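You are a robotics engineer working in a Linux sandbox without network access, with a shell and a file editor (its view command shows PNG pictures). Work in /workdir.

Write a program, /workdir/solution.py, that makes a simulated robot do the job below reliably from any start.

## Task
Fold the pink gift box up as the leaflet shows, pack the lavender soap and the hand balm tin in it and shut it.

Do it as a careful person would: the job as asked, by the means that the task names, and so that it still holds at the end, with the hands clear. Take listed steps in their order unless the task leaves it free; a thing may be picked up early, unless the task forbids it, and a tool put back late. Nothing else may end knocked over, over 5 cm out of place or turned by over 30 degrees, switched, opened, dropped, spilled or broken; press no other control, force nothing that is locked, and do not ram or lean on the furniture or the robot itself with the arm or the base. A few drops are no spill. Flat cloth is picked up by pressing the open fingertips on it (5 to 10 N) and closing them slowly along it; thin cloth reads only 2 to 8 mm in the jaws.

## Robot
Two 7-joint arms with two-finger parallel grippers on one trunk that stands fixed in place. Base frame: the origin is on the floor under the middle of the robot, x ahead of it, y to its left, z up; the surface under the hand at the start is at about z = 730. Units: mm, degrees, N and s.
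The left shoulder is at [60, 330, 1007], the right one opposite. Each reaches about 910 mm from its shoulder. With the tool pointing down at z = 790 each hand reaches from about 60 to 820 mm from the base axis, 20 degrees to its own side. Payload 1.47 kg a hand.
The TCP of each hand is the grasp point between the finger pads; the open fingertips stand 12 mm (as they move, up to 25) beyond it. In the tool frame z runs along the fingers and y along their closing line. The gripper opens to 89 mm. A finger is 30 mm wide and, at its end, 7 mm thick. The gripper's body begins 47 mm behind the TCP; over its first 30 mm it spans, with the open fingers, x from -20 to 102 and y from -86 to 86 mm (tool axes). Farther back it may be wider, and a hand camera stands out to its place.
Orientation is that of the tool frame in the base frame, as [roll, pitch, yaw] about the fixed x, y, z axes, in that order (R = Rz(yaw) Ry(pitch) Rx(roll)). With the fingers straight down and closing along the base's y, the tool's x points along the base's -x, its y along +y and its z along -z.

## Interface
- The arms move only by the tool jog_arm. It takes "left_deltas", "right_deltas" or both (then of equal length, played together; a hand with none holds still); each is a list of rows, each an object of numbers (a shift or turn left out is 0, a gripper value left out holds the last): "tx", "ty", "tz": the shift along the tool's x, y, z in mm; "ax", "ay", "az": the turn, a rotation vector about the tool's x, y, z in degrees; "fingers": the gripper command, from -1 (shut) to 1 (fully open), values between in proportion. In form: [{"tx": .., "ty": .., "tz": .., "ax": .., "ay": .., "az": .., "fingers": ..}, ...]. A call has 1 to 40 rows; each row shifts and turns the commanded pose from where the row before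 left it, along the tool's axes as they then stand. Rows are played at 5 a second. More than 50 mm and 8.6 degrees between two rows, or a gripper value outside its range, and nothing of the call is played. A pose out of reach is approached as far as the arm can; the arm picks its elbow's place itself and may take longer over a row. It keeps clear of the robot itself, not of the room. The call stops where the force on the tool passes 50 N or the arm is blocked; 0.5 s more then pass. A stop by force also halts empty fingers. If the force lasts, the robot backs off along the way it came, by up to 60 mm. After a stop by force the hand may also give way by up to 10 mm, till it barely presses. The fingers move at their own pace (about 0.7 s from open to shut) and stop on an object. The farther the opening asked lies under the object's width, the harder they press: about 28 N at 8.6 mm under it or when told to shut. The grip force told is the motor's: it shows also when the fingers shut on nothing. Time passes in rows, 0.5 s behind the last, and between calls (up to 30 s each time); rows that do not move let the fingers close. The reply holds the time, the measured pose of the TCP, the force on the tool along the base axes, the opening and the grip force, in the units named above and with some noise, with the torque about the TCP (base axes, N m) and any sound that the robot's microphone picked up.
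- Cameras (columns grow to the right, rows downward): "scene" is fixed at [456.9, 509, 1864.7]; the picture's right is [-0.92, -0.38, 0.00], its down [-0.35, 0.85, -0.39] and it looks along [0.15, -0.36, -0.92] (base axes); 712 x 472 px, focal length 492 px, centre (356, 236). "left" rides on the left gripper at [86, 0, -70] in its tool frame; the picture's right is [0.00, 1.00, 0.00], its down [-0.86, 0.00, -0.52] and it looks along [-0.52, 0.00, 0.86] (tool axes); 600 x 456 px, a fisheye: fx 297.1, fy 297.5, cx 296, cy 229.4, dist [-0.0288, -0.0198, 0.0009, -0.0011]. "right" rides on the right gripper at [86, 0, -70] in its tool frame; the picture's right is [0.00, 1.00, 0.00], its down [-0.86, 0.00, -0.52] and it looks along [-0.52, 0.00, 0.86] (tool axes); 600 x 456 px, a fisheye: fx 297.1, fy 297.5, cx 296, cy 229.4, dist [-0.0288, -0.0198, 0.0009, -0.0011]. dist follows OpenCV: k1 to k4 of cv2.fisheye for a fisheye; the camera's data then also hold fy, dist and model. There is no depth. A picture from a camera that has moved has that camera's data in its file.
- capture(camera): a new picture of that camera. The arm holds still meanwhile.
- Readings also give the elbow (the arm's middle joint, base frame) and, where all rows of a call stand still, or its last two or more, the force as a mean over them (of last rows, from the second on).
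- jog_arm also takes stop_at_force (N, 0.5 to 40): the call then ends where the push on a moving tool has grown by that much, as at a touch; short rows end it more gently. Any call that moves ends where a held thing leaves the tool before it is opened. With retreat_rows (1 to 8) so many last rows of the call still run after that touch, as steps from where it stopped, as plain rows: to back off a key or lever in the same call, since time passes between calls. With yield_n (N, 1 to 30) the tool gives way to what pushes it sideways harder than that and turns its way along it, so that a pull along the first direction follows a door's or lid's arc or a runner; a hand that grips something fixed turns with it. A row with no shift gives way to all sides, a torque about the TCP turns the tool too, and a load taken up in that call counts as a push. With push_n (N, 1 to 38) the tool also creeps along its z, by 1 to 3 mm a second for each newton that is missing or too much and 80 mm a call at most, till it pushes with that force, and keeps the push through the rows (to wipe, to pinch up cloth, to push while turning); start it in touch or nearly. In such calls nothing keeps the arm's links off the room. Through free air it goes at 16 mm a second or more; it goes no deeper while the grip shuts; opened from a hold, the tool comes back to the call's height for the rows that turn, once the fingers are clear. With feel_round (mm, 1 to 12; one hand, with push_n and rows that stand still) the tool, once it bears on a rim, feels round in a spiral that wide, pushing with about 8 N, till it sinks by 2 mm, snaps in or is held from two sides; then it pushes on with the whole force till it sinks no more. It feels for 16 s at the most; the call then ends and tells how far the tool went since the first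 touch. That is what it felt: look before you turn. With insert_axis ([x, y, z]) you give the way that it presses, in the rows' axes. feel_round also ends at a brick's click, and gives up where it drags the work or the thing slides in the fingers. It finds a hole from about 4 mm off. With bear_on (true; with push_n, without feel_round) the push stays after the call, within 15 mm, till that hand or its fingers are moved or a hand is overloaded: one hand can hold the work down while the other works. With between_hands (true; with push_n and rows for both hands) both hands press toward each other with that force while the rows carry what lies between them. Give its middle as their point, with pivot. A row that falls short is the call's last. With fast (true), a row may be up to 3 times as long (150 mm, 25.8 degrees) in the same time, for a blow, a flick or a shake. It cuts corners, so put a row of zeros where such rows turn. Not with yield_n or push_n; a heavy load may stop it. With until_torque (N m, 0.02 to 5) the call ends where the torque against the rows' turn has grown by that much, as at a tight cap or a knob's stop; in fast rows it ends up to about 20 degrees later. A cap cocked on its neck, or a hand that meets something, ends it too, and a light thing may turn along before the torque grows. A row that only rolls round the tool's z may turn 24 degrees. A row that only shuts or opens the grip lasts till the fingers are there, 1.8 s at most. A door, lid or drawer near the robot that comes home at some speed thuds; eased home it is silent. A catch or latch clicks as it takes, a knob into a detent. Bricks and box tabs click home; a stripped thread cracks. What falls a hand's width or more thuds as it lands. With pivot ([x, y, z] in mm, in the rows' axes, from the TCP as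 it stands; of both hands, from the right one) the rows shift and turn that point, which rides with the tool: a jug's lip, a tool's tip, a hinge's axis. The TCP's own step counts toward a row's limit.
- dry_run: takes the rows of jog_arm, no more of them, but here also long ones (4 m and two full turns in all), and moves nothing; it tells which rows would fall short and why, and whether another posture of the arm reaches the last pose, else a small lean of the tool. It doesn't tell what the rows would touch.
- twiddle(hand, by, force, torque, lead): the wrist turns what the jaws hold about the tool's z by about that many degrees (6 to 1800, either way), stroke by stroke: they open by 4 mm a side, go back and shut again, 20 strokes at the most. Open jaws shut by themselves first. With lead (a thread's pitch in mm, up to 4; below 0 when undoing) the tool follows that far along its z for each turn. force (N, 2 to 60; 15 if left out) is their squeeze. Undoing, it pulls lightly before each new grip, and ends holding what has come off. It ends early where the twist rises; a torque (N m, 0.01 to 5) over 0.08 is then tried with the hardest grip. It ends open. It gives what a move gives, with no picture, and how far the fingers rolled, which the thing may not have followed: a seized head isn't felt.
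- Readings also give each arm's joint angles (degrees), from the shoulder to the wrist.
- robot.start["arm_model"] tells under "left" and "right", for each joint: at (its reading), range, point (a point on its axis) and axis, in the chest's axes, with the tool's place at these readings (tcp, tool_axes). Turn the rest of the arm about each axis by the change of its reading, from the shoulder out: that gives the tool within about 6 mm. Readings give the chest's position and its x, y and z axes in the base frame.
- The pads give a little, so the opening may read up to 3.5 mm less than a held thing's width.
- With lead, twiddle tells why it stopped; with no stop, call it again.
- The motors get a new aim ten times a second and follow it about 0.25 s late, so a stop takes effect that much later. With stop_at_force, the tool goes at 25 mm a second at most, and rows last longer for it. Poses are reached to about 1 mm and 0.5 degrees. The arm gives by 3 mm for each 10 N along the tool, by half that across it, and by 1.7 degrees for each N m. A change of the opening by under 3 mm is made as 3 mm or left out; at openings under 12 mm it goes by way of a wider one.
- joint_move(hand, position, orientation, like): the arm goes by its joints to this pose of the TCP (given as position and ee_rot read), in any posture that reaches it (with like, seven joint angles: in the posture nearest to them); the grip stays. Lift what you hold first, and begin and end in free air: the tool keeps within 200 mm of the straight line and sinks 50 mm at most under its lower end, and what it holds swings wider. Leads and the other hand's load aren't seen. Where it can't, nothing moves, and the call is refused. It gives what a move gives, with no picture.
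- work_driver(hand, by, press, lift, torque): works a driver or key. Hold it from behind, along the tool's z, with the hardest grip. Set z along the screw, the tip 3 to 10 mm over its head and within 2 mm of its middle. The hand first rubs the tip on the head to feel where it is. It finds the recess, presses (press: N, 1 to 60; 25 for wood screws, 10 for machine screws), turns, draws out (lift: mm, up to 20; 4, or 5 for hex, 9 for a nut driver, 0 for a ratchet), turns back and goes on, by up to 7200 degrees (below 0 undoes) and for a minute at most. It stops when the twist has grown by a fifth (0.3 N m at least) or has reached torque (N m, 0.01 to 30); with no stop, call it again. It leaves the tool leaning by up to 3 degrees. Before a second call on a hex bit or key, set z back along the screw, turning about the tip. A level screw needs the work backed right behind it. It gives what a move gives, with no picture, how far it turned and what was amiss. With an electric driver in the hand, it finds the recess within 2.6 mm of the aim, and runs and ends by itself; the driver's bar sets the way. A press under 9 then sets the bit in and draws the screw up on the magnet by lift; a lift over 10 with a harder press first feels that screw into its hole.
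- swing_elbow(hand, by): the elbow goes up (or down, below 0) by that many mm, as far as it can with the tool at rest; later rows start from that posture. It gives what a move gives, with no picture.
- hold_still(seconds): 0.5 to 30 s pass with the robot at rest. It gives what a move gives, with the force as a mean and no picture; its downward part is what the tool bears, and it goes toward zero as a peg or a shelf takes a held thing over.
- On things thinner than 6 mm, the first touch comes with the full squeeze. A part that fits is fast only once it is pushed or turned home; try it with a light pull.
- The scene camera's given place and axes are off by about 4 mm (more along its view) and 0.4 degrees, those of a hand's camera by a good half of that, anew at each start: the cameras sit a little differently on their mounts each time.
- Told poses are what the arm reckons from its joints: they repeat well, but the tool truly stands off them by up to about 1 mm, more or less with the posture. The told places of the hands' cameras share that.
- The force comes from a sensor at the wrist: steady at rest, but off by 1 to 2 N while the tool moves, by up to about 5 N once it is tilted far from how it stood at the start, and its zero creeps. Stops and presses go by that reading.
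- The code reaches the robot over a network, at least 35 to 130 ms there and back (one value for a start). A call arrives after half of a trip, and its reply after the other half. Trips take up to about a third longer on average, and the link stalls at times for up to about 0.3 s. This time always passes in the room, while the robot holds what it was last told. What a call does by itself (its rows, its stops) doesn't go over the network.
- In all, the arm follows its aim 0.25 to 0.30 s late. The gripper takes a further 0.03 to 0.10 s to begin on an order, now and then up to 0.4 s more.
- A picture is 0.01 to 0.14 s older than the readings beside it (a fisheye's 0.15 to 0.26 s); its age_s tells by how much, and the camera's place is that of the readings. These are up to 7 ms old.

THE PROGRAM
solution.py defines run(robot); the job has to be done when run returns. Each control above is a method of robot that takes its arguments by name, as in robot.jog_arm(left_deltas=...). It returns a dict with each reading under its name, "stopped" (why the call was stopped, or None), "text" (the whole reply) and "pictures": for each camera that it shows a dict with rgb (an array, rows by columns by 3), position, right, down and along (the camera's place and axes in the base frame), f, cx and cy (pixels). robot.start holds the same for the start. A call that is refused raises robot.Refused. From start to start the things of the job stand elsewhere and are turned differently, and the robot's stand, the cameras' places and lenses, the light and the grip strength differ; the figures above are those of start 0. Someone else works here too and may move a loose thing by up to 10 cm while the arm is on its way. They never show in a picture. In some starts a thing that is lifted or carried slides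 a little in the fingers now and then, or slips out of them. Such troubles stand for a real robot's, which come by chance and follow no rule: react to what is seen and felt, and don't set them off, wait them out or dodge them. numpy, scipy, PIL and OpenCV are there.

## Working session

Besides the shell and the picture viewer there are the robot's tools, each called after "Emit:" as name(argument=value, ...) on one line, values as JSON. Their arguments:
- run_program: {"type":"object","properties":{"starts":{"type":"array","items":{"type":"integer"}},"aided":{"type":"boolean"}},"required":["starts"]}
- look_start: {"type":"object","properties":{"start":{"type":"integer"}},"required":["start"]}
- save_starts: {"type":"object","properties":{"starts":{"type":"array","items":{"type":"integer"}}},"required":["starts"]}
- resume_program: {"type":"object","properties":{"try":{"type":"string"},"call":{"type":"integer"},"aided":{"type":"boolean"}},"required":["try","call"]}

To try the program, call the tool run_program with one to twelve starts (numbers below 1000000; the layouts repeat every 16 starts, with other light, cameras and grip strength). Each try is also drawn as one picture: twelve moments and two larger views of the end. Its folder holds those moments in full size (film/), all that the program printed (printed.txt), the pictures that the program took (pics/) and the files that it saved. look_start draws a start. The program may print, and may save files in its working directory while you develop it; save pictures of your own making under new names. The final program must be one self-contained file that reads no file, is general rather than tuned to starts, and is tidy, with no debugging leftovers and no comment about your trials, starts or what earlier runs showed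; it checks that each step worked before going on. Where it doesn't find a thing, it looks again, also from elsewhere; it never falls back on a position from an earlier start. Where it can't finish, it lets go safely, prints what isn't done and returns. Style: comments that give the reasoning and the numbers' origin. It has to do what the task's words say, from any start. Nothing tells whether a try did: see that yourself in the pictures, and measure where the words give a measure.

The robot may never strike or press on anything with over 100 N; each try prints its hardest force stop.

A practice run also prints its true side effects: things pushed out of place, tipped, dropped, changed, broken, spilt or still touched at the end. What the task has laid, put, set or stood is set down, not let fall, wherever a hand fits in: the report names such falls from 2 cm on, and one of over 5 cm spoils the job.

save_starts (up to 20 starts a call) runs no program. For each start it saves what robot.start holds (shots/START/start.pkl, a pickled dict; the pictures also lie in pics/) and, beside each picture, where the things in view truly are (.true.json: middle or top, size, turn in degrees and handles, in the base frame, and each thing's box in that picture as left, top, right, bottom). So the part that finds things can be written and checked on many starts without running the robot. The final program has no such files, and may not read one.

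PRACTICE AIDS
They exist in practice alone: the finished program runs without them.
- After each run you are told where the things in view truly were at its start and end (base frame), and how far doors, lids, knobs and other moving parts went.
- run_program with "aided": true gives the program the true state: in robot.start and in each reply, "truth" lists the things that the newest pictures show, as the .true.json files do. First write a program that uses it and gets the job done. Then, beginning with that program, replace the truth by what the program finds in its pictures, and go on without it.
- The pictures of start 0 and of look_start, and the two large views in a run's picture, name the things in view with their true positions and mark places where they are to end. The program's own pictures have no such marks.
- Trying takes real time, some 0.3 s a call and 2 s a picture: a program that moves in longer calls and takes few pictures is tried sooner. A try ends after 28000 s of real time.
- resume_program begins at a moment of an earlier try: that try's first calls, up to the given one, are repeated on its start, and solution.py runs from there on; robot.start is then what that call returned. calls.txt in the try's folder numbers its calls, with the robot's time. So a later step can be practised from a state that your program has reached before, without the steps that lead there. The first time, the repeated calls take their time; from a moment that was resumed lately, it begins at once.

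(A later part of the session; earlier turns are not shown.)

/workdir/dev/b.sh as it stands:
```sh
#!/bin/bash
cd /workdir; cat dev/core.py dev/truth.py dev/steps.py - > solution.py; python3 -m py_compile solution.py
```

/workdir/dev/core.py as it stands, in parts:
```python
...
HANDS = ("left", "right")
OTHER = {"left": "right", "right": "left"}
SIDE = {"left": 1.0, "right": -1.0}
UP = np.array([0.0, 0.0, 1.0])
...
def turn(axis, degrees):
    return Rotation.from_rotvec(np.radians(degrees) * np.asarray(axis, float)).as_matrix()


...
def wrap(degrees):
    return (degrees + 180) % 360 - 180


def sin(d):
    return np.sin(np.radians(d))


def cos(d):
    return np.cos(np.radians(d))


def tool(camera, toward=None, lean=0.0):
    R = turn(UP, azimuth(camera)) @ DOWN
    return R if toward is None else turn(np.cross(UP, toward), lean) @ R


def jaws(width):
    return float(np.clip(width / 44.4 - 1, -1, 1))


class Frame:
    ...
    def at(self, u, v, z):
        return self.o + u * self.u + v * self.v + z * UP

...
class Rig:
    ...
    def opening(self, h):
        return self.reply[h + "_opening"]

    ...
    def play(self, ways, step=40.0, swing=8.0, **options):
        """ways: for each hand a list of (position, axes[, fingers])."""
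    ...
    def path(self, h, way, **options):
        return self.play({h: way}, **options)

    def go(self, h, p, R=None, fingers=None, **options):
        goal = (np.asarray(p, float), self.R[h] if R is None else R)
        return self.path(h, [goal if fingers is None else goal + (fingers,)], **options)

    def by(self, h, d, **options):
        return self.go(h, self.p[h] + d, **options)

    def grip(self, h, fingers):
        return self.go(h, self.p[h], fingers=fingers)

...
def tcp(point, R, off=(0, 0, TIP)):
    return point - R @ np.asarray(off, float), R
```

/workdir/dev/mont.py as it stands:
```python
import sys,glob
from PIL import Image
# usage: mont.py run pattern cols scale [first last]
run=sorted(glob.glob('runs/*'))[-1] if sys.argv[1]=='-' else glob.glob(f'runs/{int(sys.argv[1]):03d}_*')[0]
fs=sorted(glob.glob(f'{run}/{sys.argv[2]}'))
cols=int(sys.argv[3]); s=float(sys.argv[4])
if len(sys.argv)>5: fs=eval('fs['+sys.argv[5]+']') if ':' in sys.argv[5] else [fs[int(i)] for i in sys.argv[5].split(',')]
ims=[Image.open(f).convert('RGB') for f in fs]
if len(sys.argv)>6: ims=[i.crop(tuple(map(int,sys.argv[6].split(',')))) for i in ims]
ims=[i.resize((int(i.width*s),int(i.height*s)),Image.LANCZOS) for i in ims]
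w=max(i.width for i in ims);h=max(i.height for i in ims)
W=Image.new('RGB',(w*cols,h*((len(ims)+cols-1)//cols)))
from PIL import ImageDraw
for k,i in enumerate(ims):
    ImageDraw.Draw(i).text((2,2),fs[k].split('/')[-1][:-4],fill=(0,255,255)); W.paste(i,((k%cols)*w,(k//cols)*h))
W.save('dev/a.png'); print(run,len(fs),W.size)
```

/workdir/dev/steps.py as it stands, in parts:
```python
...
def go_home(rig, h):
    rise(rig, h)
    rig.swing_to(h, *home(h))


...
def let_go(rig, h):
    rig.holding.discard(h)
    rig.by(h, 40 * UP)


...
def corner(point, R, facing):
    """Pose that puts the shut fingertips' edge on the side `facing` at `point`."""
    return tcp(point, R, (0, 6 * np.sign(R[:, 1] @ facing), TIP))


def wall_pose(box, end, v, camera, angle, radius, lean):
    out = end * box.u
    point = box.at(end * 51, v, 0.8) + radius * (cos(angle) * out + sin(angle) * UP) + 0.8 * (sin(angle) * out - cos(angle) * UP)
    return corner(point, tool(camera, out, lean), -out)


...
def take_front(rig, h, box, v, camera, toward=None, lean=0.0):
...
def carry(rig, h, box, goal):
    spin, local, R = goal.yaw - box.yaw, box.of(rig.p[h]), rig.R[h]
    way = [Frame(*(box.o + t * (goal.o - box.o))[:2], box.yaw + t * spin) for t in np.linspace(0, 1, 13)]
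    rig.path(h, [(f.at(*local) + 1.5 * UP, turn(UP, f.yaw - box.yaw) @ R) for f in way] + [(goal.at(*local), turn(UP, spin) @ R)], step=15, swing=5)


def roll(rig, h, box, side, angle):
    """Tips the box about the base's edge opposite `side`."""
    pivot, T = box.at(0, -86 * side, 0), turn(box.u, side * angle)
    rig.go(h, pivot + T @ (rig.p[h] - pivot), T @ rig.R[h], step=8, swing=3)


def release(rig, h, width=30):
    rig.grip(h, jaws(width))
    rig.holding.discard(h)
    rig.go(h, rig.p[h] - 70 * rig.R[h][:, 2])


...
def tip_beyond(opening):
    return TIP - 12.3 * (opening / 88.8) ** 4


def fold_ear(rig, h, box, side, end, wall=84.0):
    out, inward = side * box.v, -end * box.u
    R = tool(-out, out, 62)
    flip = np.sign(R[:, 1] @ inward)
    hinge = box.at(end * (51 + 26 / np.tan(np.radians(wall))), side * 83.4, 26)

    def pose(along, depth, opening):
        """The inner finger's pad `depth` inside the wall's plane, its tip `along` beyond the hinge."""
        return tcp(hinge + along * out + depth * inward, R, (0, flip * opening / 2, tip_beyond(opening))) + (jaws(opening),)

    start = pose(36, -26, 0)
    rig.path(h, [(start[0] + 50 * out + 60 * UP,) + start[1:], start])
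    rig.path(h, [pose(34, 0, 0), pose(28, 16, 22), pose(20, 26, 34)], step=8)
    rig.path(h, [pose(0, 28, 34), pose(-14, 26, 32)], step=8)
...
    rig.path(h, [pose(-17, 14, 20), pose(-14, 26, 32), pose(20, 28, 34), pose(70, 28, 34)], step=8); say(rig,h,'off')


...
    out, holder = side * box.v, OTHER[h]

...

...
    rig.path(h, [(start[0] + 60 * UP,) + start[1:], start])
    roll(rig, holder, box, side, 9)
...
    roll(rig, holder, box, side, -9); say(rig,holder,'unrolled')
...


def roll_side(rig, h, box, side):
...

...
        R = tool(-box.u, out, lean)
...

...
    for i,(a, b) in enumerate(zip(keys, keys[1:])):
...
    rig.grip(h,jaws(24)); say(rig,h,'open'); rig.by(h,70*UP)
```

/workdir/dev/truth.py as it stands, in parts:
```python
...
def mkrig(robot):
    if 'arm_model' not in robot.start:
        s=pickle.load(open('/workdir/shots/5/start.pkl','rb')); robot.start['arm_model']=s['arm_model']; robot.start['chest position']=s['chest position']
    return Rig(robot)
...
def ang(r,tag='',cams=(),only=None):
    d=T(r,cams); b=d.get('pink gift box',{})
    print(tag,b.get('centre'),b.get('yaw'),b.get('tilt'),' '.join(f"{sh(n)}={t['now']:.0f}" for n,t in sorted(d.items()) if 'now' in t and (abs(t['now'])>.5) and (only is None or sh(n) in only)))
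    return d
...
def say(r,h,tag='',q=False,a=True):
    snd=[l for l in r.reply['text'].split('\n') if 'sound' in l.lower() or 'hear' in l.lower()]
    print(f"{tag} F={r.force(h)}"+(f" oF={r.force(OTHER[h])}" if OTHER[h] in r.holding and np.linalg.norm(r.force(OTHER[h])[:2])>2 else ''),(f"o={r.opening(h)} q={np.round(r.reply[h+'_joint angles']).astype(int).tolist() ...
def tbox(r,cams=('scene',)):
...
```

Emit:
resume_program(try="023_start5", call=84, aided=true)

```text
start 5: the program ran to its end; ended at 226 s after 52 calls; force stops 0; side effects: none; picture: runs/025_start5/film.png
truly, at the start (base frame, mm): pink gift box middle [568.0, 11.0, 731.0], turned -86.0 degrees; lavender soap middle [601.0, 408.0, 739.0], turned 7.0 degrees; pink gift box inside top [572.0, 11.0, 732.0], turned -86.0 degrees; hand balm tin middle [562.0, -248.0, 739.0], turned -109.0 degrees; pink gift box right front ear middle [496.0, -100.0, 731.0], turned to -0.0 degrees (shut 90.0, open 0.0); pink gift box right inner wall middle [581.0, -172.0, 731.0], turned to -0.0 degrees (shut 90.0, open 0.0); pink gift box right wall top middle [579.0, -139.0, 731.0], turned to -0.0 degrees (shut 90.0, open 0.0); pink gift box right outer wall middle [577.0, -106.0, 731.0], turned to -0.0 degrees (shut 90.0, open 0.0); pink gift box front wall middle [487.0, 5.0, 731.0], turned to 0.0 degrees (shut 90.0, open 0.0); pink gift box right back ear middle [656.0, -89.0, 731.0], turned to 0.0 degrees (shut 90.0, open 0.0); pink gift box left front ear middle [481.0, 111.0, 731.0], turned to -0.0 degrees (shut 90.0, open 0.0); pink gift box back wall middle [650.0, 16.0, 731.0], turned to -0.0 degrees (shut 90.0, open 0.0); pink gift box right lid wing middle [739.0,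 -78.0, 731.0], turned to 0.0 degrees (shut 90.0, open 0.0); pink gift box left outer wall middle [560.0, 128.0, 731.0], turned to -0.0 degrees (shut 90.0, open 0.0)
truly, at the end (base frame, mm): pink gift box middle [525.0, 0.0, 731.0], turned 90.0 degrees; lavender soap middle [601.0, 408.0, 739.0], turned 7.0 degrees; pink gift box inside top [521.0, 0.0, 732.0], turned 90.0 degrees; hand balm tin middle [499.0, -480.0, 739.0], turned -109.0 degrees; pink gift box left lid wing middle [444.0, -101.0, 840.0], turned to 0.1 degrees (shut 90.0, open 0.0); pink gift box right lid wing middle [443.0, 100.0, 839.0], turned to -1.1 degrees (shut 90.0, open 0.0); pink gift box right inner wall middle [525.0, 112.0, 810.0], turned to 26.7 degrees (shut 90.0, open 0.0); pink gift box right wall top middle [525.0, 126.0, 781.0], turned to 40.4 degrees (shut 90.0, open 0.0); pink gift box left inner wall middle [525.0, -183.0, 733.0], turned to 1.0 degrees (shut 90.0, open 0.0); pink gift box left back ear middle [465.0, -106.0, 759.0], turned to -1.9 degrees (shut 90.0, open 0.0); pink gift box left wall top middle [525.0, -151.0, 731.0], turned to 1.2 degrees (shut 90.0, open 0.0); pink gift box right outer wall middle [525.0, 106.0, 755.0], turned to 49.7 degrees (shut 90.0, open 0.0); pink gift box right back ear middle [488.0, 83.0, 765.0], turned to 89.9 degrees (shut 90.0, open 0.0); pink gift box tuck flap middle [423.0, 0.0, 914.0], turned to 1.2 degrees (shut 90.0, open 0.0); pink gift box left outer wall middle [525.0, -117.0, 731.0], turned to 0.3 degrees (shut 90.0, open 0.0); pink gift box left front ear middle [583.0, -106.0, 760.0], turned to -9.4 degrees (shut 90.0, open 0.0)
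truly, parts that move: pink gift box right front ear turns from 90 (shut) to 0 (open) degrees: -0 at the start, -9.8 to 172 on the way, 101.1 at the end; pink gift box right inner wall turns from 90 (shut) to 0 (open) degrees: -0 at the start, -0 to 52.2 on the way, 26.7 at the end; pink gift box right wall top turns from 90 (shut) to 0 (open) degrees: -0 at the start, -0.2 to 75.7 on the way, 40.4 at the end; pink gift box right outer wall turns from 90 (shut) to 0 (open) degrees: -0 at the start, -0.6 to 94 on the way, 49.7 at the end; pink gift box front wall turns from 90 (shut) to 0 (open) degrees: 0 at the start, 0 to 87.4 on the way, 82.8 at the end; pink gift box right back ear turns from 90 (shut) to 0 (open) degrees: 0 at the start, -3.8 to 172 on the way, 89.9 at the end; pink gift box left front ear turns from 90 (shut) to 0 (open) degrees: -0 at the start, -9.8 to -0 on the way, -9.4 at the end; pink gift box back wall turns from 90 (shut) to 0 (open) degrees: -0 at the start, -0 to 92.6 on the way, 75 at the end
 box=(594,-30,731,91,0)
carried F=[-0.4  0.2  0.1] o=2.1 q=[0, 37, 21, 108, 47, 38, -111]   fw=86 box=(525,0,731,90,0)
[524.8   0.  730. ] 179.80304337735078
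e1 F=[-0.5  0.4  0.4] o=33.9 q=[9, 41, -8, 110, 80, 69, -147]   fw=87 rfe=70 box=(525,-1,731,90,0)
e2 F=[-1.2  0.3  0.2]    fw=86 rfe=128 box=(525,0,731,90,0)
e3 F=[0.1 1.4 0.4]    rfe=155 box=(524,-1,731,90,0)
pinch F=[2.  1.2 0.2] oF=[-3.7 -1.3  0.3] o=5.2 q=[11, 41, -6, 108, 82, 66, -145]   fw=87 rfe=172 box=(522,-1,731,91,0)
off F=[-1.1 -0.3  0. ]    fw=86 rfe=101 box=(525,0,731,90,0)
e1 F=[-1.7  1.   0.3] o=33.9 q=[9, 30, -7, 128, 83, 66, -156]   bw=93 fw=87 rbe=62 riw=1 row=-1 rwt=1 box=(525,0,732,90,0)
e2 F=[-0.6 -0.2  0.3]    bw=83 fw=86 lid=1 rbe=130 rlw=2 row=0 box=(524,0,731,90,0)
e3 F=[-0.8  0.5  0.5]    bw=84 rbe=156 rlw=0 box=(525,-1,731,90,0)
pinch F=[0.  0.5 0.2] o=5.2 q=[14, 30, -6, 129, 88, 64, -156]   bw=88 lid=-3 rbe=172 rlw=-4 box=(525,0,731,90,0)
off F=[-0.8 -0.2  0.1]    bw=76 rbe=93 rlw=-1
rolled F=[-0.3  0.5  2.7]    fw=87 lbe=-3 lfe=-8 liw=1 low=6 lwt=1 lid=-1 box=(526,-1,747,90,9)
unrolled F=[-0.6 -0.1  0.2]    lbe=-2 lfe=-9 low=1 riw=6 row=12 rwt=7 box=(525,-1,731,90,0)
[ 35. 103.   0.  62.] F=[-0.8  0.3 -0.1]    riw=8 row=33 rwt=8 box=(525,0,731,90,0)
[48. 72.  0. 64.] F=[-0.8  0.5  0. ]    riw=5 row=50 rwt=5 box=(525,-1,731,90,0)
[62. 52.  0. 60.] F=[-1.5  2.5  4.5]    riw=1 row=66 rwt=0
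[75. 52. 16. 54.] F=[-0.4  0.6  0.1]    row=89
[90. 52. 32. 48.] F=[-0.9  2.7 -0.1] oF=[-0.8 -2.7  0.3]    bw=75 fw=86 rbe=105 rfe=149 riw=6 row=94 rwt=10 box=(525,-3,731,90,0)
[90. 40. 32. 42.] F=[-0.1  3.2  6. ] oF=[-0.2 -2.8 -0.2]    fw=87 rfe=155 riw=8 rwt=24
[90. 30. 32. 30.] F=[-1.4  0.6 11.1] oF=[-0.3 -2.4  0.5]    rbe=100 rfe=101 riw=6 row=90 rwt=74
[90. 24. 32. 15.] F=[-0.4  3.3  9.7] oF=[-0.1 -2.4  0.3]    riw=3 rwt=72 box=(525,-2,731,90,0)
[90. 22. 24.  8.] F=[-1.   2.8 11.9] oF=[-0.3 -3.1  0.5]    rbe=101 riw=13 row=88 rwt=76 box=(525,-3,731,90,0)
[90. 22. 16.  3.] F=[-1.4  0.2 11.5] oF=[ 0.3 -2.5 -0.1]    bw=76 rbe=102 riw=25 row=89 rwt=71 box=(525,-2,731,90,0)
[90. 22. 12.  0.] F=[ 0.8 -0.6 11.1] oF=[ 0.1 -2.4  0.3]    rbe=103 riw=31 rwt=67
pinch F=[0.3 1.3 7.1] o=30.4 q=[55, 31, -29, 113, 23, 42, 12]   bw=75 rbe=88 riw=52 row=85 rwt=57 box=(524,-1,731,90,0)
open F=[-0.2  0.1  0.9]  stopped in row 1 (left hand): the held thing left the tool;   rbe=90 riw=43 row=88 rwt=63
end [525.0, 0.0, 731.0] 90.0 0 lbe=-2 lfe=-9 liw=1 lwt=1 rbe=90 rfe=101 riw=27 rlw=-1 row=50 rwt=40 tf=1
```

```bash
cd /workdir
python3 - <<'E'
s=open('dev/steps.py').read()
s=s.replace('''    rig.path(h, [pose(-17, 18, 22), pose(-17, 11, 13)], step=4); say(rig,h,'e3')
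    rig.path(h, [pose(-17, 5, 0)]); rig.grip(h, -1.0); say(rig,h,'pinch',q=True)
    rig.robot.capture(camera='scene')
    rig.path(h, [pose(-17, 11, 16), pose(-14, 26, 32),''','''    rig.path(h, [pose(-17, 18, 22), pose(-17, 11, 12.5), pose(-17, 10, 12.5)], step=4); say(rig,h,'e3')
    rig.path(h, [pose(-17, 14, 20), pose(-14, 26, 32),''').replace("; say(rig,h,'e1',q=True)","").replace("; say(rig,h,'e2')","")
i=s.index('def roll_side')
s=s[:i]+'''def raise_side(rig, h, box, side):
    out, holder = side * box.v, OTHER[h]

    def pose(angle, radius, lean):
        point = box.at(-6, side * 85.8, 0.8) + radius * (cos(angle) * out + sin(angle) * UP) + 0.8 * (sin(angle) * out - cos(angle) * UP)
        return corner(point, tool(-box.u, out, lean), -out) + (-1.0,)

    start = pose(6, 150, 46)
    rig.path(h, [(start[0] + 60 * UP,) + start[1:], start])
    roll(rig, holder, box, side, 9)
    rig.path(h, [pose(7, 112, 46), pose(12, 112, 50)], step=10)
    roll(rig, holder, box, side, -9); say(rig,holder,'unrolled')
    rig.path(h, [pose(a, 108, np.interp(a, (12, 35), (50, 62))) for a in range(15, 71, 5)], step=12); say(rig,h,'raised',q=True)


def roll_side(rig, h, box, side):
    out = side * box.v
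    top = box.at(-6, side * 85.8, 63)

    def pose(angle, lever, opening, lean):
        """The inner finger's pad edge at `lever` from the wall's top, `angle` from upright."""
        R = tool(-box.u, out, lean)
        point = top + lever * (cos(angle) * UP - sin(angle) * out)
        return tcp(point, R, (0, -np.sign(R[:, 1] @ out) * opening / 2, tip_beyond(opening))) + (jaws(opening),)

    keys = np.array([(-48,54,0,62),(-25,46,50,62),(10,46,56,62),(45,48,56,55),(70,48,56,43),(90,47,55,30),(110,46,49,20),(135,45,35,10),(155,44,21,4),(166,44,12.5,0)],float)
    for i,(a, b) in enumerate(zip(keys, keys[1:])):
        rig.path(h, [pose(*(a + t * (b - a))) for t in (.25,.5,.75,1)], step=10); say(rig,h,f'{b[0]:.0f} o={rig.opening(h)}')
        if i in (3,4,5,6,8): rig.robot.capture(camera=OTHER[h])
    p,R,_=pose(173,44,7,0); rig.go(h,p,R); rig.grip(h,-1.0); say(rig,h,'pinch',q=True); rig.robot.capture(camera=OTHER[h])
    rig.grip(h,jaws(24)); say(rig,h,'open'); rig.by(h,70*UP)
'''
open('dev/steps.py','w').write(s)
E
grep -n "" runs/025_start5/calls.txt | sed -n '89,95p' | tr '\n' ';'
cat > dev/m1.py <<'E'
EDGE=395
def run(robot):
    r=mkrig(robot); A,B='left','right'
    r.holding.add(B)
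    box=tbox(r); print(box.o,box.yaw)
    fold_ear(r,A,box,-1,-1,87); fold_ear(r,A,box,-1,1,82)
    raise_side(r,A,box,-1); print('MARK',r.reply['time'])
    roll_side(r,A,box,-1)
    go_home(r,A); release(r,B); go_home(r,B); ang(r,'end',['scene'])
E
dev/b.sh < dev/m1.py
```

```text
89:89 143.4 s capture;90:90 146.2 s joint_move;91:91 148.4 s jog_arm;92:92 149.5 s jog_arm;93:93 152.9 s jog_arm;94:94 153.0 s capture;95:95 156.8 s jog_arm;
```

Emit:
resume_program(try="025_start5", call=93, aided=true)

```text
start 5: the program ran to its end; ended at 218 s after 42 calls; force stops 0; side effects: none; picture: runs/026_start5/film.png
truly, at the start (base frame, mm): pink gift box middle [568.0, 11.0, 731.0], turned -86.0 degrees; lavender soap middle [601.0, 408.0, 739.0], turned 7.0 degrees; pink gift box inside top [572.0, 11.0, 732.0], turned -86.0 degrees; hand balm tin middle [562.0, -248.0, 739.0], turned -109.0 degrees; pink gift box right front ear middle [496.0, -100.0, 731.0], turned to -0.0 degrees (shut 90.0, open 0.0); pink gift box right inner wall middle [581.0, -172.0, 731.0], turned to -0.0 degrees (shut 90.0, open 0.0); pink gift box right wall top middle [579.0, -139.0, 731.0], turned to -0.0 degrees (shut 90.0, open 0.0); pink gift box right outer wall middle [577.0, -106.0, 731.0], turned to -0.0 degrees (shut 90.0, open 0.0); pink gift box front wall middle [487.0, 5.0, 731.0], turned to 0.0 degrees (shut 90.0, open 0.0); pink gift box right back ear middle [656.0, -89.0, 731.0], turned to 0.0 degrees (shut 90.0, open 0.0); pink gift box left front ear middle [481.0, 111.0, 731.0], turned to -0.0 degrees (shut 90.0, open 0.0); pink gift box back wall middle [650.0, 16.0, 731.0], turned to -0.0 degrees (shut 90.0, open 0.0); pink gift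 box right lid wing middle [739.0, -78.0, 731.0], turned to 0.0 degrees (shut 90.0, open 0.0); pink gift box left outer wall middle [560.0, 128.0, 731.0], turned to -0.0 degrees (shut 90.0, open 0.0)
truly, at the end (base frame, mm): pink gift box middle [525.0, 0.0, 731.0], turned 90.0 degrees; lavender soap middle [601.0, 408.0, 739.0], turned 7.0 degrees; pink gift box inside top [521.0, 0.0, 732.0], turned 90.0 degrees; hand balm tin middle [499.0, -480.0, 739.0], turned -109.0 degrees; pink gift box right lid wing middle [445.0, 101.0, 840.0], turned to -1.4 degrees (shut 90.0, open 0.0); pink gift box left lid wing middle [444.0, -100.0, 840.0], turned to 0.1 degrees (shut 90.0, open 0.0); pink gift box right wall top middle [526.0, 126.0, 781.0], turned to 30.6 degrees (shut 90.0, open 0.0); pink gift box left inner wall middle [524.0, -183.0, 733.0], turned to 1.0 degrees (shut 90.0, open 0.0); pink gift box right inner wall middle [526.0, 99.0, 798.0], turned to 71.3 degrees (shut 90.0, open 0.0); pink gift box left back ear middle [466.0, -106.0, 759.0], turned to -1.6 degrees (shut 90.0, open 0.0); pink gift box left wall top middle [524.0, -151.0, 732.0], turned to 1.2 degrees (shut 90.0, open 0.0); pink gift box right back ear middle [489.0, 87.0, 765.0], turned to 79.7 degrees (shut 90.0, open 0.0); pink gift box right outer wall middle [526.0, 105.0, 755.0], turned to 50.1 degrees (shut 90.0, open 0.0); pink gift box tuck flap middle [425.0, 0.0, 914.0], turned to 1.2 degrees (shut 90.0, open 0.0); pink gift box left outer wall middle [524.0, -117.0, 731.0], turned to 0.5 degrees (shut 90.0, open 0.0); pink gift box left front ear middle [583.0, -106.0, 760.0], turned to -10.1 degrees (shut 90.0, open 0.0)
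truly, parts that move: pink gift box right front ear turns from 90 (shut) to 0 (open) degrees: -0 at the start, -9.8 to 157 on the way, 81.3 at the end; pink gift box right inner wall turns from 90 (shut) to 0 (open) degrees: -0 at the start, -0 to 122 on the way, 71.3 at the end; pink gift box right wall top turns from 90 (shut) to 0 (open) degrees: -0 at the start, -0.2 to 67.4 on the way, 30.6 at the end; pink gift box right outer wall turns from 90 (shut) to 0 (open) degrees: -0 at the start, -0.7 to 90.4 on the way, 50.1 at the end; pink gift box front wall turns from 90 (shut) to 0 (open) degrees: 0 at the start, 0 to 88.1 on the way, 82.8 at the end; pink gift box right back ear turns from 90 (shut) to 0 (open) degrees: 0 at the start, -3.8 to 156.7 on the way, 79.7 at the end; pink gift box left front ear turns from 90 (shut) to 0 (open) degrees: -0 at the start, -10.1 to -0 on the way, -10.1 at the end; pink gift box back wall turns from 90 (shut) to 0 (open) degrees: -0 at the start, -0 to 92.8 on the way, 75.3 at the end
[524.8   0.  730. ] 179.80304337735078
e3 F=[-1.6  0.1  0.4]    bw=76 fw=87 lbe=-4 lfe=-10 rbe=-4 rfe=157 box=(525,0,731,90,0)
off F=[-1.  -0.1  0.2]    fw=86 rfe=81
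e3 F=[-0.7  0.5  0.2]    bw=86 fw=87 lid=-1 rbe=157 rlw=-2 rwt=1 box=(524,-1,731,90,0)
off F=[-0.9 -0.3  0. ]    bw=78 rbe=80 box=(525,0,731,90,0)
unrolled F=[-0.4 -0.2 -0.1]    bw=76 lbe=-2 liw=1 low=1 lwt=1 riw=6 row=12 rwt=6 box=(525,-1,731,90,0)
raised F=[-0.8  0.3  0.5] o=0.0 q=[12, 26, -15, 121, 77, 73, -54]   rbe=81 rfe=86 row=64 rwt=7 box=(525,-1,732,90,0)
MARK 186.4
-25 o=50.0 F=[-0.7  0.3  0.6]    bw=74 rbe=85 rfe=88 row=76 rwt=6
10 o=56.0 F=[-1.   0.5  0.5]    rbe=90 rfe=90 row=90
45 o=56.0 F=[-0.9  1.1  0.6]    rbe=92 riw=14 rwt=30
70 o=56.3 F=[-0.3  2.1  1.9] oF=[-0.8 -2.   0.3]    rbe=95 rfe=91 rwt=56 box=(525,-2,732,90,0)
90 o=56.0 F=[-0.1  0.1  1.3]    rbe=96 rfe=89 riw=24 rwt=67 box=(525,-1,732,90,0)
110 o=49.3 F=[-0.5 -0.3  1.1]    rbe=92 riw=54 row=89 rwt=62
135 o=34.6 F=[-0.5 -0.8  1.1]    rbe=89 riw=86 rwt=56
155 o=21.7 F=[-1.2 -2.6  3.9] oF=[-0.6  2.1 -0.3]    riw=108 rwt=51 box=(525,0,732,90,0)
166 o=14.0 F=[-1.3 -3.2  4.2] oF=[-1.1  2.5  0.1]    rfe=90 riw=118 row=90
pinch F=[ 0.3 -1.9  3.5] oF=[-0.9  2.8  0. ] o=7.3 q=[56, 32, -30, 113, 24, 41, 11]   bw=75 rbe=90 riw=122 rlw=-1 rwt=56 box=(525,0,732,89,0)
open F=[ 0.5 -3.7  3.2] oF=[-1.2  3.4 -0.3]    bw=76 rbe=89 rfe=89 riw=114 rwt=51 box=(525,1,732,89,0)
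end [525.0, 0.0, 731.0] 90.0 0 lbe=-2 lfe=-10 liw=1 lwt=1 rbe=80 riw=71 rlw=-1 row=50 rwt=31 tf=1
```

```bash
cd /workdir && python3 dev/mont.py - 'pics/*right.png' 3 1.2 1,3,5 100,0,500,300; tail -22 runs/026_start5/calls.txt | tr '\n' ';'
```

```text
runs/026_start5 3 (1440, 360)
114 192.1 s capture;115 193.5 s jog_arm;116 193.6 s capture;117 195.0 s jog_arm;118 195.0 s capture;119 196.4 s jog_arm;120 196.4 s capture;121 197.8 s jog_arm;122 199.2 s jog_arm;123 199.2 s capture;124 200.0 s jog_arm;125 205.6 s jog_arm;126 205.7 s capture;127 206.7 s jog_arm;128 207.8 s jog_arm;129 209.2 s jog_arm;130 211.1 s joint_move;131 212.2 s jog_arm;132 213.4 s jog_arm;133 215.1 s jog_arm;134 218.0 s joint_move;135 218.1 s capture;
```

View /workdir/dev/a.png

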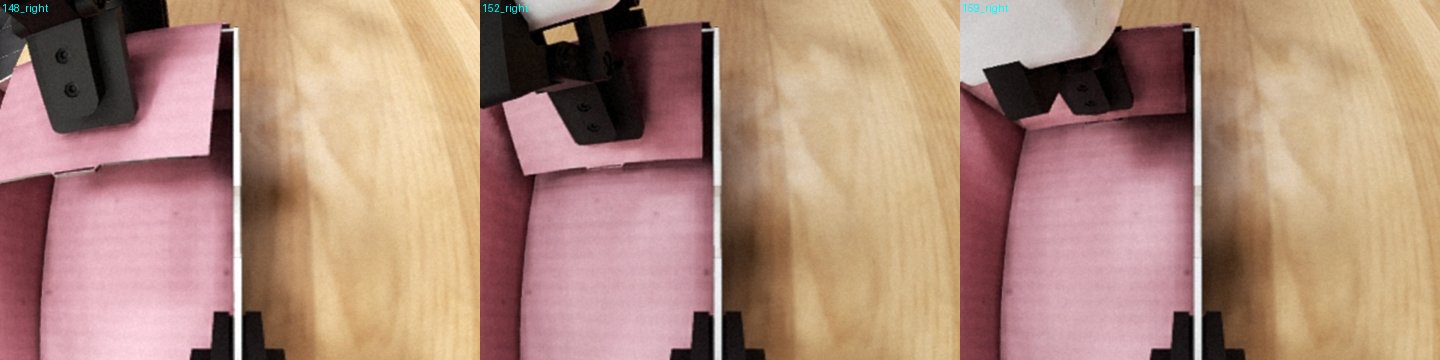

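```bash
cd /workdir
tail -9 runs/023_start5/calls.txt | tr '\n' ';'
cat > dev/m1.py <<'E'
EDGE=395
def run(robot):
    r=mkrig(robot); A,B='left','right'
    r.holding.add(A); r.p[A]=r.p[A]-5*UP
    box=Frame(595,-31,180)
    pose = lambda a: wall_pose(box, 1, 30, -box.v, a, 48, np.interp(a,(70,95,150),(55,48,28)))
    say(r,B,'start')
    r.p[B],r.R[B]=pose(155)
    r.play({B:[pose(155)]*40}); say(r,B,'held')
    for top in (155,160,165,170,175):
        r.path(B,[pose(b) for b in np.linspace(top-5,72,10)],step=15); say(r,B,'off')
        r.path(B,[pose(b) for b in np.linspace(72,top,10)],step=15); say(r,B,f'top{top}')
    r.path(B,[pose(b) for b in np.linspace(top-5,72,10)],step=15); say(r,B,'off'); r.by(B,50*box.u)
    let_go(r,A)
    for h in HANDS: go_home(r,h)
    ang(r,'end',['scene'])
E
dev/b.sh < dev/m1.py
```

```text
76 122.9 s jog_arm;77 124.7 s jog_arm;78 127.9 s jog_arm;79 129.2 s jog_arm;80 130.2 s jog_arm;81 131.0 s jog_arm;82 134.0 s jog_arm;83 135.1 s jog_arm;84 136.0 s jog_arm;
```

Emit:
resume_program(try="023_start5", call=81, aided=true)

```text
start 5: the program ran to its end; ended at 178 s after 19 calls; force stops 0; side effects: none; picture: runs/027_start5/film.png
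truly, at the start (base frame, mm): pink gift box middle [568.0, 11.0, 731.0], turned -86.0 degrees; lavender soap middle [601.0, 408.0, 739.0], turned 7.0 degrees; pink gift box inside top [572.0, 11.0, 732.0], turned -86.0 degrees; hand balm tin middle [562.0, -248.0, 739.0], turned -109.0 degrees; pink gift box right front ear middle [496.0, -100.0, 731.0], turned to -0.0 degrees (shut 90.0, open 0.0); pink gift box right inner wall middle [581.0, -172.0, 731.0], turned to -0.0 degrees (shut 90.0, open 0.0); pink gift box right wall top middle [579.0, -139.0, 731.0], turned to -0.0 degrees (shut 90.0, open 0.0); pink gift box right outer wall middle [577.0, -106.0, 731.0], turned to -0.0 degrees (shut 90.0, open 0.0); pink gift box front wall middle [487.0, 5.0, 731.0], turned to 0.0 degrees (shut 90.0, open 0.0); pink gift box right back ear middle [656.0, -89.0, 731.0], turned to 0.0 degrees (shut 90.0, open 0.0); pink gift box left front ear middle [481.0, 111.0, 731.0], turned to -0.0 degrees (shut 90.0, open 0.0); pink gift box back wall middle [650.0, 16.0, 731.0], turned to -0.0 degrees (shut 90.0, open 0.0); pink gift box right lid wing middle [739.0, -78.0, 731.0], turned to 0.0 degrees (shut 90.0, open 0.0); pink gift box left outer wall middle [560.0, 128.0, 731.0], turned to -0.0 degrees (shut 90.0, open 0.0)
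truly, at the end (base frame, mm): pink gift box middle [609.0, -28.0, 731.0], turned 96.0 degrees; lavender soap middle [601.0, 408.0, 739.0], turned 7.0 degrees; pink gift box inside top [605.0, -28.0, 732.0], turned 96.0 degrees; hand balm tin middle [499.0, -480.0, 739.0], turned -109.0 degrees; pink gift box left lid wing middle [568.0, -133.0, 844.0], turned to 0.1 degrees (shut 90.0, open 0.0); pink gift box right lid wing middle [549.0, 68.0, 844.0], turned to 0.1 degrees (shut 90.0, open 0.0); pink gift box left back ear middle [564.0, -138.0, 760.0], turned to -11.0 degrees (shut 90.0, open 0.0); pink gift box tuck flap middle [560.0, -32.0, 921.0], turned to 1.2 degrees (shut 90.0, open 0.0); pink gift box left inner wall middle [627.0, -210.0, 731.0], turned to 0.0 degrees (shut 90.0, open 0.0); pink gift box right inner wall middle [591.0, 154.0, 731.0], turned to 0.1 degrees (shut 90.0, open 0.0); pink gift box left wall top middle [624.0, -177.0, 731.0], turned to -0.0 degrees (shut 90.0, open 0.0); pink gift box lid middle [559.0, -33.0, 843.0], turned to 0.6 degrees (shut 90.0, open 0.0); pink gift box right back ear middle [544.0, 72.0, 760.0], turned to -11.0 degrees (shut 90.0, open 0.0); pink gift box right wall top middle [595.0, 122.0, 731.0], turned to -0.1 degrees (shut 90.0, open 0.0); pink gift box left outer wall middle [621.0, -144.0, 731.0], turned to 0.1 degrees (shut 90.0, open 0.0); pink gift box right outer wall middle [598.0, 89.0, 731.0], turned to 0.0 degrees (shut 90.0, open 0.0)
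truly, parts that move: pink gift box right front ear turns from 90 (shut) to 0 (open) degrees: -0 at the start, -9.8 to -0 on the way, -9.8 at the end; pink gift box right inner wall turns from 90 (shut) to 0 (open) degrees: -0 at the start, -0 to 1.5 on the way, 0.1 at the end; pink gift box right wall top turns from 90 (shut) to 0 (open) degrees: -0 at the start, -0.3 to 1.3 on the way, -0.1 at the end; pink gift box right outer wall turns from 90 (shut) to 0 (open) degrees: -0 at the start, -0.8 to 0.6 on the way, 0 at the end; pink gift box front wall turns from 90 (shut) to 0 (open) degrees: 0 at the start, 0 to 87 on the way, 76.7 at the end; pink gift box right back ear turns from 90 (shut) to 0 (open) degrees: 0 at the start, -26.1 to 0.2 on the way, -11 at the end; pink gift box left front ear turns from 90 (shut) to 0 (open) degrees: -0 at the start, -9.8 to -0 on the way, -9.8 at the end; pink gift box back wall turns from 90 (shut) to 0 (open) degrees: -0 at the start, -0 to 151.4 on the way, 89.8 at the end
start F=[-4.6 -2.8  8.5]    bw=149 fw=82 lbe=-15 lfe=-10 lid=1 rbe=-15 rfe=-10 box=(597,-31,731,90,0)
held F=[-2.5 -1.8  5.8]    bw=151 fw=78 lbe=-26 lid=0 rbe=-26
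off F=[1.1 0.3 0.5]    bw=90 lbe=-12 rbe=-12 tf=1
top155 F=[-2.  -2.4  8.3]    bw=149 lbe=-15 rbe=-15 box=(599,-31,731,91,0)
off F=[1.1 0.5 0.4]    bw=90 lbe=-11 lid=1 rbe=-11
top160 F=[-3.9 -3.7 11.6]    bw=150 lbe=-16 rbe=-16 box=(602,-30,731,92,0)
off F=[1.  0.3 0.4]    bw=90 lbe=-11 rbe=-11
top165 F=[-7.  -5.1 15.9]    bw=151 lbe=-17 rbe=-17 box=(604,-30,731,93,0)
off F=[1.4 0.4 0. ]    bw=90 lbe=-11 lid=0 rbe=-11
top170 F=[-5.  -3.9 18. ]    bw=151 lbe=-18 rbe=-18 box=(607,-29,731,94,0)
off F=[1.1 0.5 0.3]    bw=90 fw=77 lbe=-11 rbe=-11
top175 F=[-5.5 -5.8 21.5]    bw=151 lbe=-18 lid=1 rbe=-18 box=(612,-27,731,95,0)
off F=[1.3 0.2 0.3]    bw=90 lbe=-11 rbe=-11
end [609.0, -28.0, 731.0] 96.0 0 lbe=-11 lfe=-10 lid=1 rbe=-11 tf=1
```

```bash
cd /workdir
python3 - <<'E'
s=open('dev/steps.py').read()
s=s.replace('''[pose(-17, 18, 22), pose(-17, 11, 12.5), pose(-17, 10, 12.5)], step=4)''','''[pose(-17, 20, 23)] + [pose(-17, 14, 15.5)] * 14, step=4)''').replace("[pose(-17, 14, 20), pose(-14, 26, 32),","[pose(-17, 18, 22), pose(-14, 26, 32),")
s=s.replace("        if i in (3,4,5,6,8): rig.robot.capture(camera=OTHER[h])\n","")
open('dev/steps.py','w').write(s)
E
cat > dev/m1.py <<'E'
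EDGE=395
def run(robot):
    r=mkrig(robot); A,B='left','right'
    box=tbox(r)
    take_front(r,B,box,35,-box.v,box.v,40)
    carry(r,B,box,Frame(EDGE+130,0,box.yaw+wrap(180-box.yaw))); say(r,B,'carried',q=True)
    box=tbox(r); print(box.o,box.yaw)
    fold_ear(r,A,box,-1,-1,87); fold_ear(r,A,box,-1,1,90)
    raise_side(r,A,box,-1); print('MARK',r.reply['time'])
    roll_side(r,A,box,-1)
    go_home(r,A); release(r,B); go_home(r,B); ang(r,'end',['scene'])
E
dev/b.sh < dev/m1.py; tail -2 runs/027_start5/calls.txt
```

```text
99 178.0 s joint_move
100 178.0 s capture
```

Emit:
resume_program(try="027_start5", call=100, aided=true)

```text
start 5: the program ran to its end; ended at 257 s after 42 calls; force stops 0; side effects: none; picture: runs/028_start5/film.png
truly, at the start (base frame, mm): pink gift box middle [568.0, 11.0, 731.0], turned -86.0 degrees; lavender soap middle [601.0, 408.0, 739.0], turned 7.0 degrees; pink gift box inside top [572.0, 11.0, 732.0], turned -86.0 degrees; hand balm tin middle [562.0, -248.0, 739.0], turned -109.0 degrees; pink gift box right front ear middle [496.0, -100.0, 731.0], turned to -0.0 degrees (shut 90.0, open 0.0); pink gift box right inner wall middle [581.0, -172.0, 731.0], turned to -0.0 degrees (shut 90.0, open 0.0); pink gift box right wall top middle [579.0, -139.0, 731.0], turned to -0.0 degrees (shut 90.0, open 0.0); pink gift box right outer wall middle [577.0, -106.0, 731.0], turned to -0.0 degrees (shut 90.0, open 0.0); pink gift box front wall middle [487.0, 5.0, 731.0], turned to 0.0 degrees (shut 90.0, open 0.0); pink gift box right back ear middle [656.0, -89.0, 731.0], turned to 0.0 degrees (shut 90.0, open 0.0); pink gift box left front ear middle [481.0, 111.0, 731.0], turned to -0.0 degrees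 (shut 90.0, open 0.0); pink gift box back wall middle [650.0, 16.0, 731.0], turned to -0.0 degrees (shut 90.0, open 0.0); pink gift box right lid wing middle [739.0, -78.0, 731.0], turned to 0.0 degrees (shut 90.0, open 0.0); pink gift box left outer wall middle [560.0, 128.0, 731.0], turned to -0.0 degrees (shut 90.0, open 0.0)
truly, at the end (base frame, mm): pink gift box middle [524.0, 0.0, 731.0], turned 90.0 degrees; lavender soap middle [601.0, 408.0, 739.0], turned 7.0 degrees; pink gift box inside top [520.0, 0.0, 732.0], turned 90.0 degrees; hand balm tin middle [499.0, -480.0, 739.0], turned -109.0 degrees; pink gift box left lid wing middle [461.0, -101.0, 843.0], turned to 0.1 degrees (shut 90.0, open 0.0); pink gift box right lid wing middle [462.0, 100.0, 843.0], turned to 1.3 degrees (shut 90.0, open 0.0); pink gift box left inner wall middle [524.0, -183.0, 733.0], turned to 0.9 degrees (shut 90.0, open 0.0); pink gift box left back ear middle [466.0, -106.0, 760.0], turned to -10.5 degrees (shut 90.0, open 0.0); pink gift box left wall top middle [524.0, -151.0, 731.0], turned to 1.1 degrees (shut 90.0, open 0.0); pink gift box right wall top middle [524.0, 83.0, 794.0], turned to 76.8 degrees (shut 90.0, open 0.0); pink gift box tuck flap middle [455.0, 0.0, 920.0], turned to 1.2 degrees (shut 90.0, open 0.0); pink gift box right back ear middle [492.0, 83.0, 763.0], turned to 89.4 degrees (shut 90.0, open 0.0); pink gift box right outer wall middle [524.0, 86.0, 762.0], turned to 89.6 degrees (shut 90.0, open 0.0); pink gift box left outer wall middle [524.0, -117.0, 731.0], turned to 0.4 degrees (shut 90.0, open 0.0); pink gift box right inner wall middle [524.0, 81.0, 764.0], turned to 102.4 degrees (shut 90.0, open 0.0); pink gift box left front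 ear middle [580.0, -106.0, 760.0], turned to -9.7 degrees (shut 90.0, open 0.0)
truly, parts that move: pink gift box right front ear turns from 90 (shut) to 0 (open) degrees: -0 at the start, -9.8 to 145.9 on the way, 89.4 at the end; pink gift box right inner wall turns from 90 (shut) to 0 (open) degrees: -0 at the start, -0 to 106.8 on the way, 102.4 at the end; pink gift box right wall top turns from 90 (shut) to 0 (open) degrees: -0 at the start, -0.3 to 91.3 on the way, 76.8 at the end; pink gift box right outer wall turns from 90 (shut) to 0 (open) degrees: -0 at the start, -0.8 to 90.4 on the way, 89.6 at the end; pink gift box front wall turns from 90 (shut) to 0 (open) degrees: 0 at the start, 0 to 87.7 on the way, 86.7 at the end; pink gift box right back ear turns from 90 (shut) to 0 (open) degrees: 0 at the start, -26.1 to 141.4 on the way, 89.4 at the end; pink gift box left front ear turns from 90 (shut) to 0 (open) degrees: -0 at the start, -9.8 to -0 on the way, -9.7 at the end; pink gift box back wall turns from 90 (shut) to 0 (open) degrees: -0 at the start, -0 to 151.4 on the way, 83.8 at the end
gripped F=[-0.7  0.3  0.5] o=2.1 q=[-1, 52, 17, 80, 34, 54, -106]   bw=88 fw=87 lbe=-11 lfe=-10 rfe=-10 tf=1 box=(608,-30,731,96,0)
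carried F=[-0.6  0.1  0.1] o=2.1 q=[-3, 37, 24, 108, 45, 37, -110]   bw=87 box=(524,-2,731,90,0)
[524.   -1.6 730. ] -179.8825237534906
e3 F=[0.3 0.4 0.2]    rbe=-11 rfe=146
off F=[-0.8 -0.3 -0.1]    rfe=81
e3 F=[-0.9  3.   2.8] oF=[ 0.1 -3.3 -0.1]    bw=90 lid=1 rbe=141 rlw=1 rwt=1 box=(524,-4,731,91,0)
off F=[-0.8 -0.1  0.2]    bw=87 rbe=80 box=(524,-1,731,90,0)
unrolled F=[-0.6  0.1  0.3]    lbe=-10 low=1 lwt=1 riw=6 row=12 rwt=7 box=(525,-2,732,90,0)
raised F=[-0.8  0.4  0.1] o=0.0 q=[11, 26, -13, 121, 76, 72, -55]   bw=83 rbe=84 rfe=86 riw=7 row=62 rwt=8
MARK 227.1
-25 o=50.0 F=[-0.4  0.4  0.3]    rbe=87 rfe=88 riw=6 row=75 rwt=6
10 o=54.9 F=[-0.6  0.2  0.8]    rbe=89 rfe=89 row=90
45 o=55.3 F=[-0.5  0.8  1.2]    rbe=90 rfe=90 riw=14 rwt=32 box=(525,-2,731,90,0)
70 o=55.3 F=[-0.5  1.8  1.8]    rwt=58
90 o=55.3 F=[-0.6 -0.3  1.3]    riw=12 rwt=81 box=(525,-2,732,90,0)
110 o=50.8 F=[-0.3 -0.8  1.2]    riw=24 rwt=90 box=(525,-2,731,90,0)
135 o=35.7 F=[ 0.4 -0.6  0.8]    bw=84 riw=53 rwt=91 box=(525,-1,732,90,0)
155 o=21.7 F=[ 0.4 -1.1  0.8]    rbe=89 riw=73 box=(525,-2,732,90,0)
166 o=14.3 F=[-0.3 -3.7  3.3] oF=[-0.5  3.3 -0.1]    rfe=89 riw=85 row=89 rwt=85 box=(524,0,731,90,0)
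pinch F=[-0.1 -2.4  4.3] oF=[-0.6  2.7  0.1] o=6.3 q=[55, 31, -29, 114, 22, 41, 12]   rbe=90 rfe=90 riw=107 row=90 rwt=73 box=(525,0,731,90,0)
open F=[-0.2 -0.1  0. ]    rbe=89 rfe=89 riw=103 rwt=76 box=(524,0,731,90,0)
end [524.0, 0.0, 731.0] 90.0 0 lbe=-10 lfe=-10 liw=1 lwt=1 rbe=89 riw=102 rlw=1 row=90 rwt=77 tf=1
```

```bash
cd /workdir
python3 - <<'E'
s=open('dev/truth.py').read()
s=s.replace("""snd=[l for l in r.reply['text'].split('\\n') if 'sound' in l.lower() or 'hear' in l.lower()]""","""snd=[l[:90] for l in r.reply['text'].split('\\n') if not l.startswith(('left_','right_','time','chest')) and l.strip()]""")
open('dev/truth.py','w').write(s)
s=open('dev/steps.py').read()
i=s.index('def fold_ear'); j=s.index('def raise_side')
s=s[:i]+'''def flap_way(hinge, out, inward, R, keys):
    """keys: (along, depth, opening): the inner finger's pad `depth` inside the panel's plane, its tip `along` beyond the hinge."""
    flip = np.sign(R[:, 1] @ inward)
    return [tcp(hinge + along * out + depth * inward, R, (0, flip * opening / 2, tip_beyond(opening))) + (jaws(opening),)
            for along, depth, opening in keys]


def fold_ear(rig, h, box, side, end):
    out, inward = side * box.v, -end * box.u
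    R = turn(box.v, -12 if end > 0 else 0) @ tool(-out, out, 62)
    way = lambda *keys: flap_way(box.at(end * 52, side * 83.4, 26), out, inward, R, keys)
    start, = way((36, -26, 0))
    rig.path(h, [(start[0] + 50 * out + 60 * UP,) + start[1:], start])
    rig.path(h, way((34, 0, 0), (28, 16, 22), (20, 27, 36), (0, 29, 36), (-14, 27, 34), (-17, 20, 24)), step=8); say(rig,h,'e2')
    rig.path(h, way(*[(-17, 12.5, 15)] * 15)); say(rig,h,'e3')
    rig.path(h, way((-17, 19, 24), (-14, 27, 34), (20, 29, 36), (70, 29, 36)), step=8); say(rig,h,'off')


def fold_wing(rig, h, box, side, free):
    out, inward = side * box.v, -box.u
    R = tool(-out, out, 62)
    way = lambda *keys: flap_way(box.at(55, side * 77.5, 112), out, inward, R, keys)
    start, = way((38, -38, 0))
    rig.path(h, [(start[0] + 70 * out + 30 * UP,) + start[1:], start])
    for k in [(36, 0, 0), (30, 22+free/2, 30+free/2), (20, 30+free, 42+free), (0, 32+free/2, 44+free/2), (-14, 28, 38), (-18, 22, 26)]:
        rig.path(h, way(k), step=8); say(rig,h,f'w{k}')
    rig.path(h, way(*[(-18, 15, 17)] * 15)); say(rig,h,'w3')
    rig.path(h, way((-18, 22, 28), (-14, 28, 38), (20, 32, 44), (80, 32, 44)), step=8); say(rig,h,'off')


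def crease_tuck(rig, h, box, side):
    out = side * box.v
    R = tool(-out, out, 65)
    crease = box.at(56, 0, 162.5)
    p, R = tcp(crease + 48 * out + 27 * UP, R)
    rig.path(h, [(p + 90 * out + 10 * UP, R, jaws(60)), (p, R)]); rig.grip(h, -1.0); say(rig,h,'tuck held',q=True)
    def pose(a):
        T = turn(box.v, -a)
        return crease + T @ (p - crease), T @ R
    for a in (40,80,115):
        rig.path(h, [pose(b) for b in np.linspace(a-35, a, 6)], step=10); say(rig,h,f't{a}',q=a>100)
    rig.path(h, [pose(115)] * 12 + [pose(a) for a in range(110, 60, -8)])
    rig.grip(h, jaws(24)); rig.by(h, 90 * out); say(rig,h,'off')


def pinch_tuck(rig, h, box):
    R = tool(-SIDE[h] * Y, SIDE[h] * Y, 20)
    way = lambda *keys: flap_way(box.at(57, 0, 162.5), UP, -box.u, R, keys)
    start, = way((45, 34, 52))
    rig.path(h, [(start[0] + 40 * UP,) + start[1:], start])
    for k in [(15,34,52),(-5,32,46),(-18,28,36),(-24,18,22),(-24,10,13),(-24,3,0)]:
        rig.path(h, way(k), step=6); say(rig,h,f'p{k}')
    rig.grip(h, -1.0); say(rig,h,'pinched',q=True); rig.holding.add(h)


def shut_lid(rig, h, box):
    R = rig.R[h]; rig.holding.discard(h)
    def pose(angle, gap):
        crease = box.at(54, 0, 62.8) + 99.7 * (cos(angle) * UP - sin(angle) * box.u)
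        drop = min(22, (gap - 2) / np.tan(np.radians(max(angle, 1))))
        return flap_way(crease, UP, -box.u, R, [(5-drop, np.interp(angle, (0, 30, 55, 70), (gap-2, 14, 5, 3)), gap)])[0]
    for a,g in [(0,14),(0,28),(15,32),(30,34),(42,34),(50,34),(56,34),(62,34),(70,34),(80,34),(86,34),(90,34),(92,34)]:
        rig.path(h, [pose(a,g)], step=5); say(rig,h,f's{a}')
        if a in (42,62,90): rig.robot.capture(camera='scene')
    rig.by(h, 40*UP, step=5); say(rig,h,'up')


'''+s[j:]
s=s.replace("""; say(rig,h,f'{b[0]:.0f} o={rig.opening(h)}')""","""; i>6 and say(rig,h,f'{b[0]:.0f} o={rig.opening(h)}')""").replace("; rig.robot.capture(camera=OTHER[h])","")
open('dev/steps.py','w').write(s)
E
cat > dev/m1.py <<'E'
EDGE=395
def run(robot):
    r=mkrig(robot); A,B='right','left'
    box=tbox(r)
    take_front(r,B,box,-45,box.v,-box.v,40)
    box=tbox(r); print(box.o,box.yaw)
    fold_ear(r,A,box,1,-1); fold_ear(r,A,box,1,1)
    raise_side(r,A,box,1)
    roll_side(r,A,box,1)
    go_home(r,A); release(r,B); go_home(r,B); ang(r,'end',['scene'])
E
dev/b.sh < dev/m1.py; tail -1 runs/028_start5/calls.txt
```

```text
142 256.7 s capture
```

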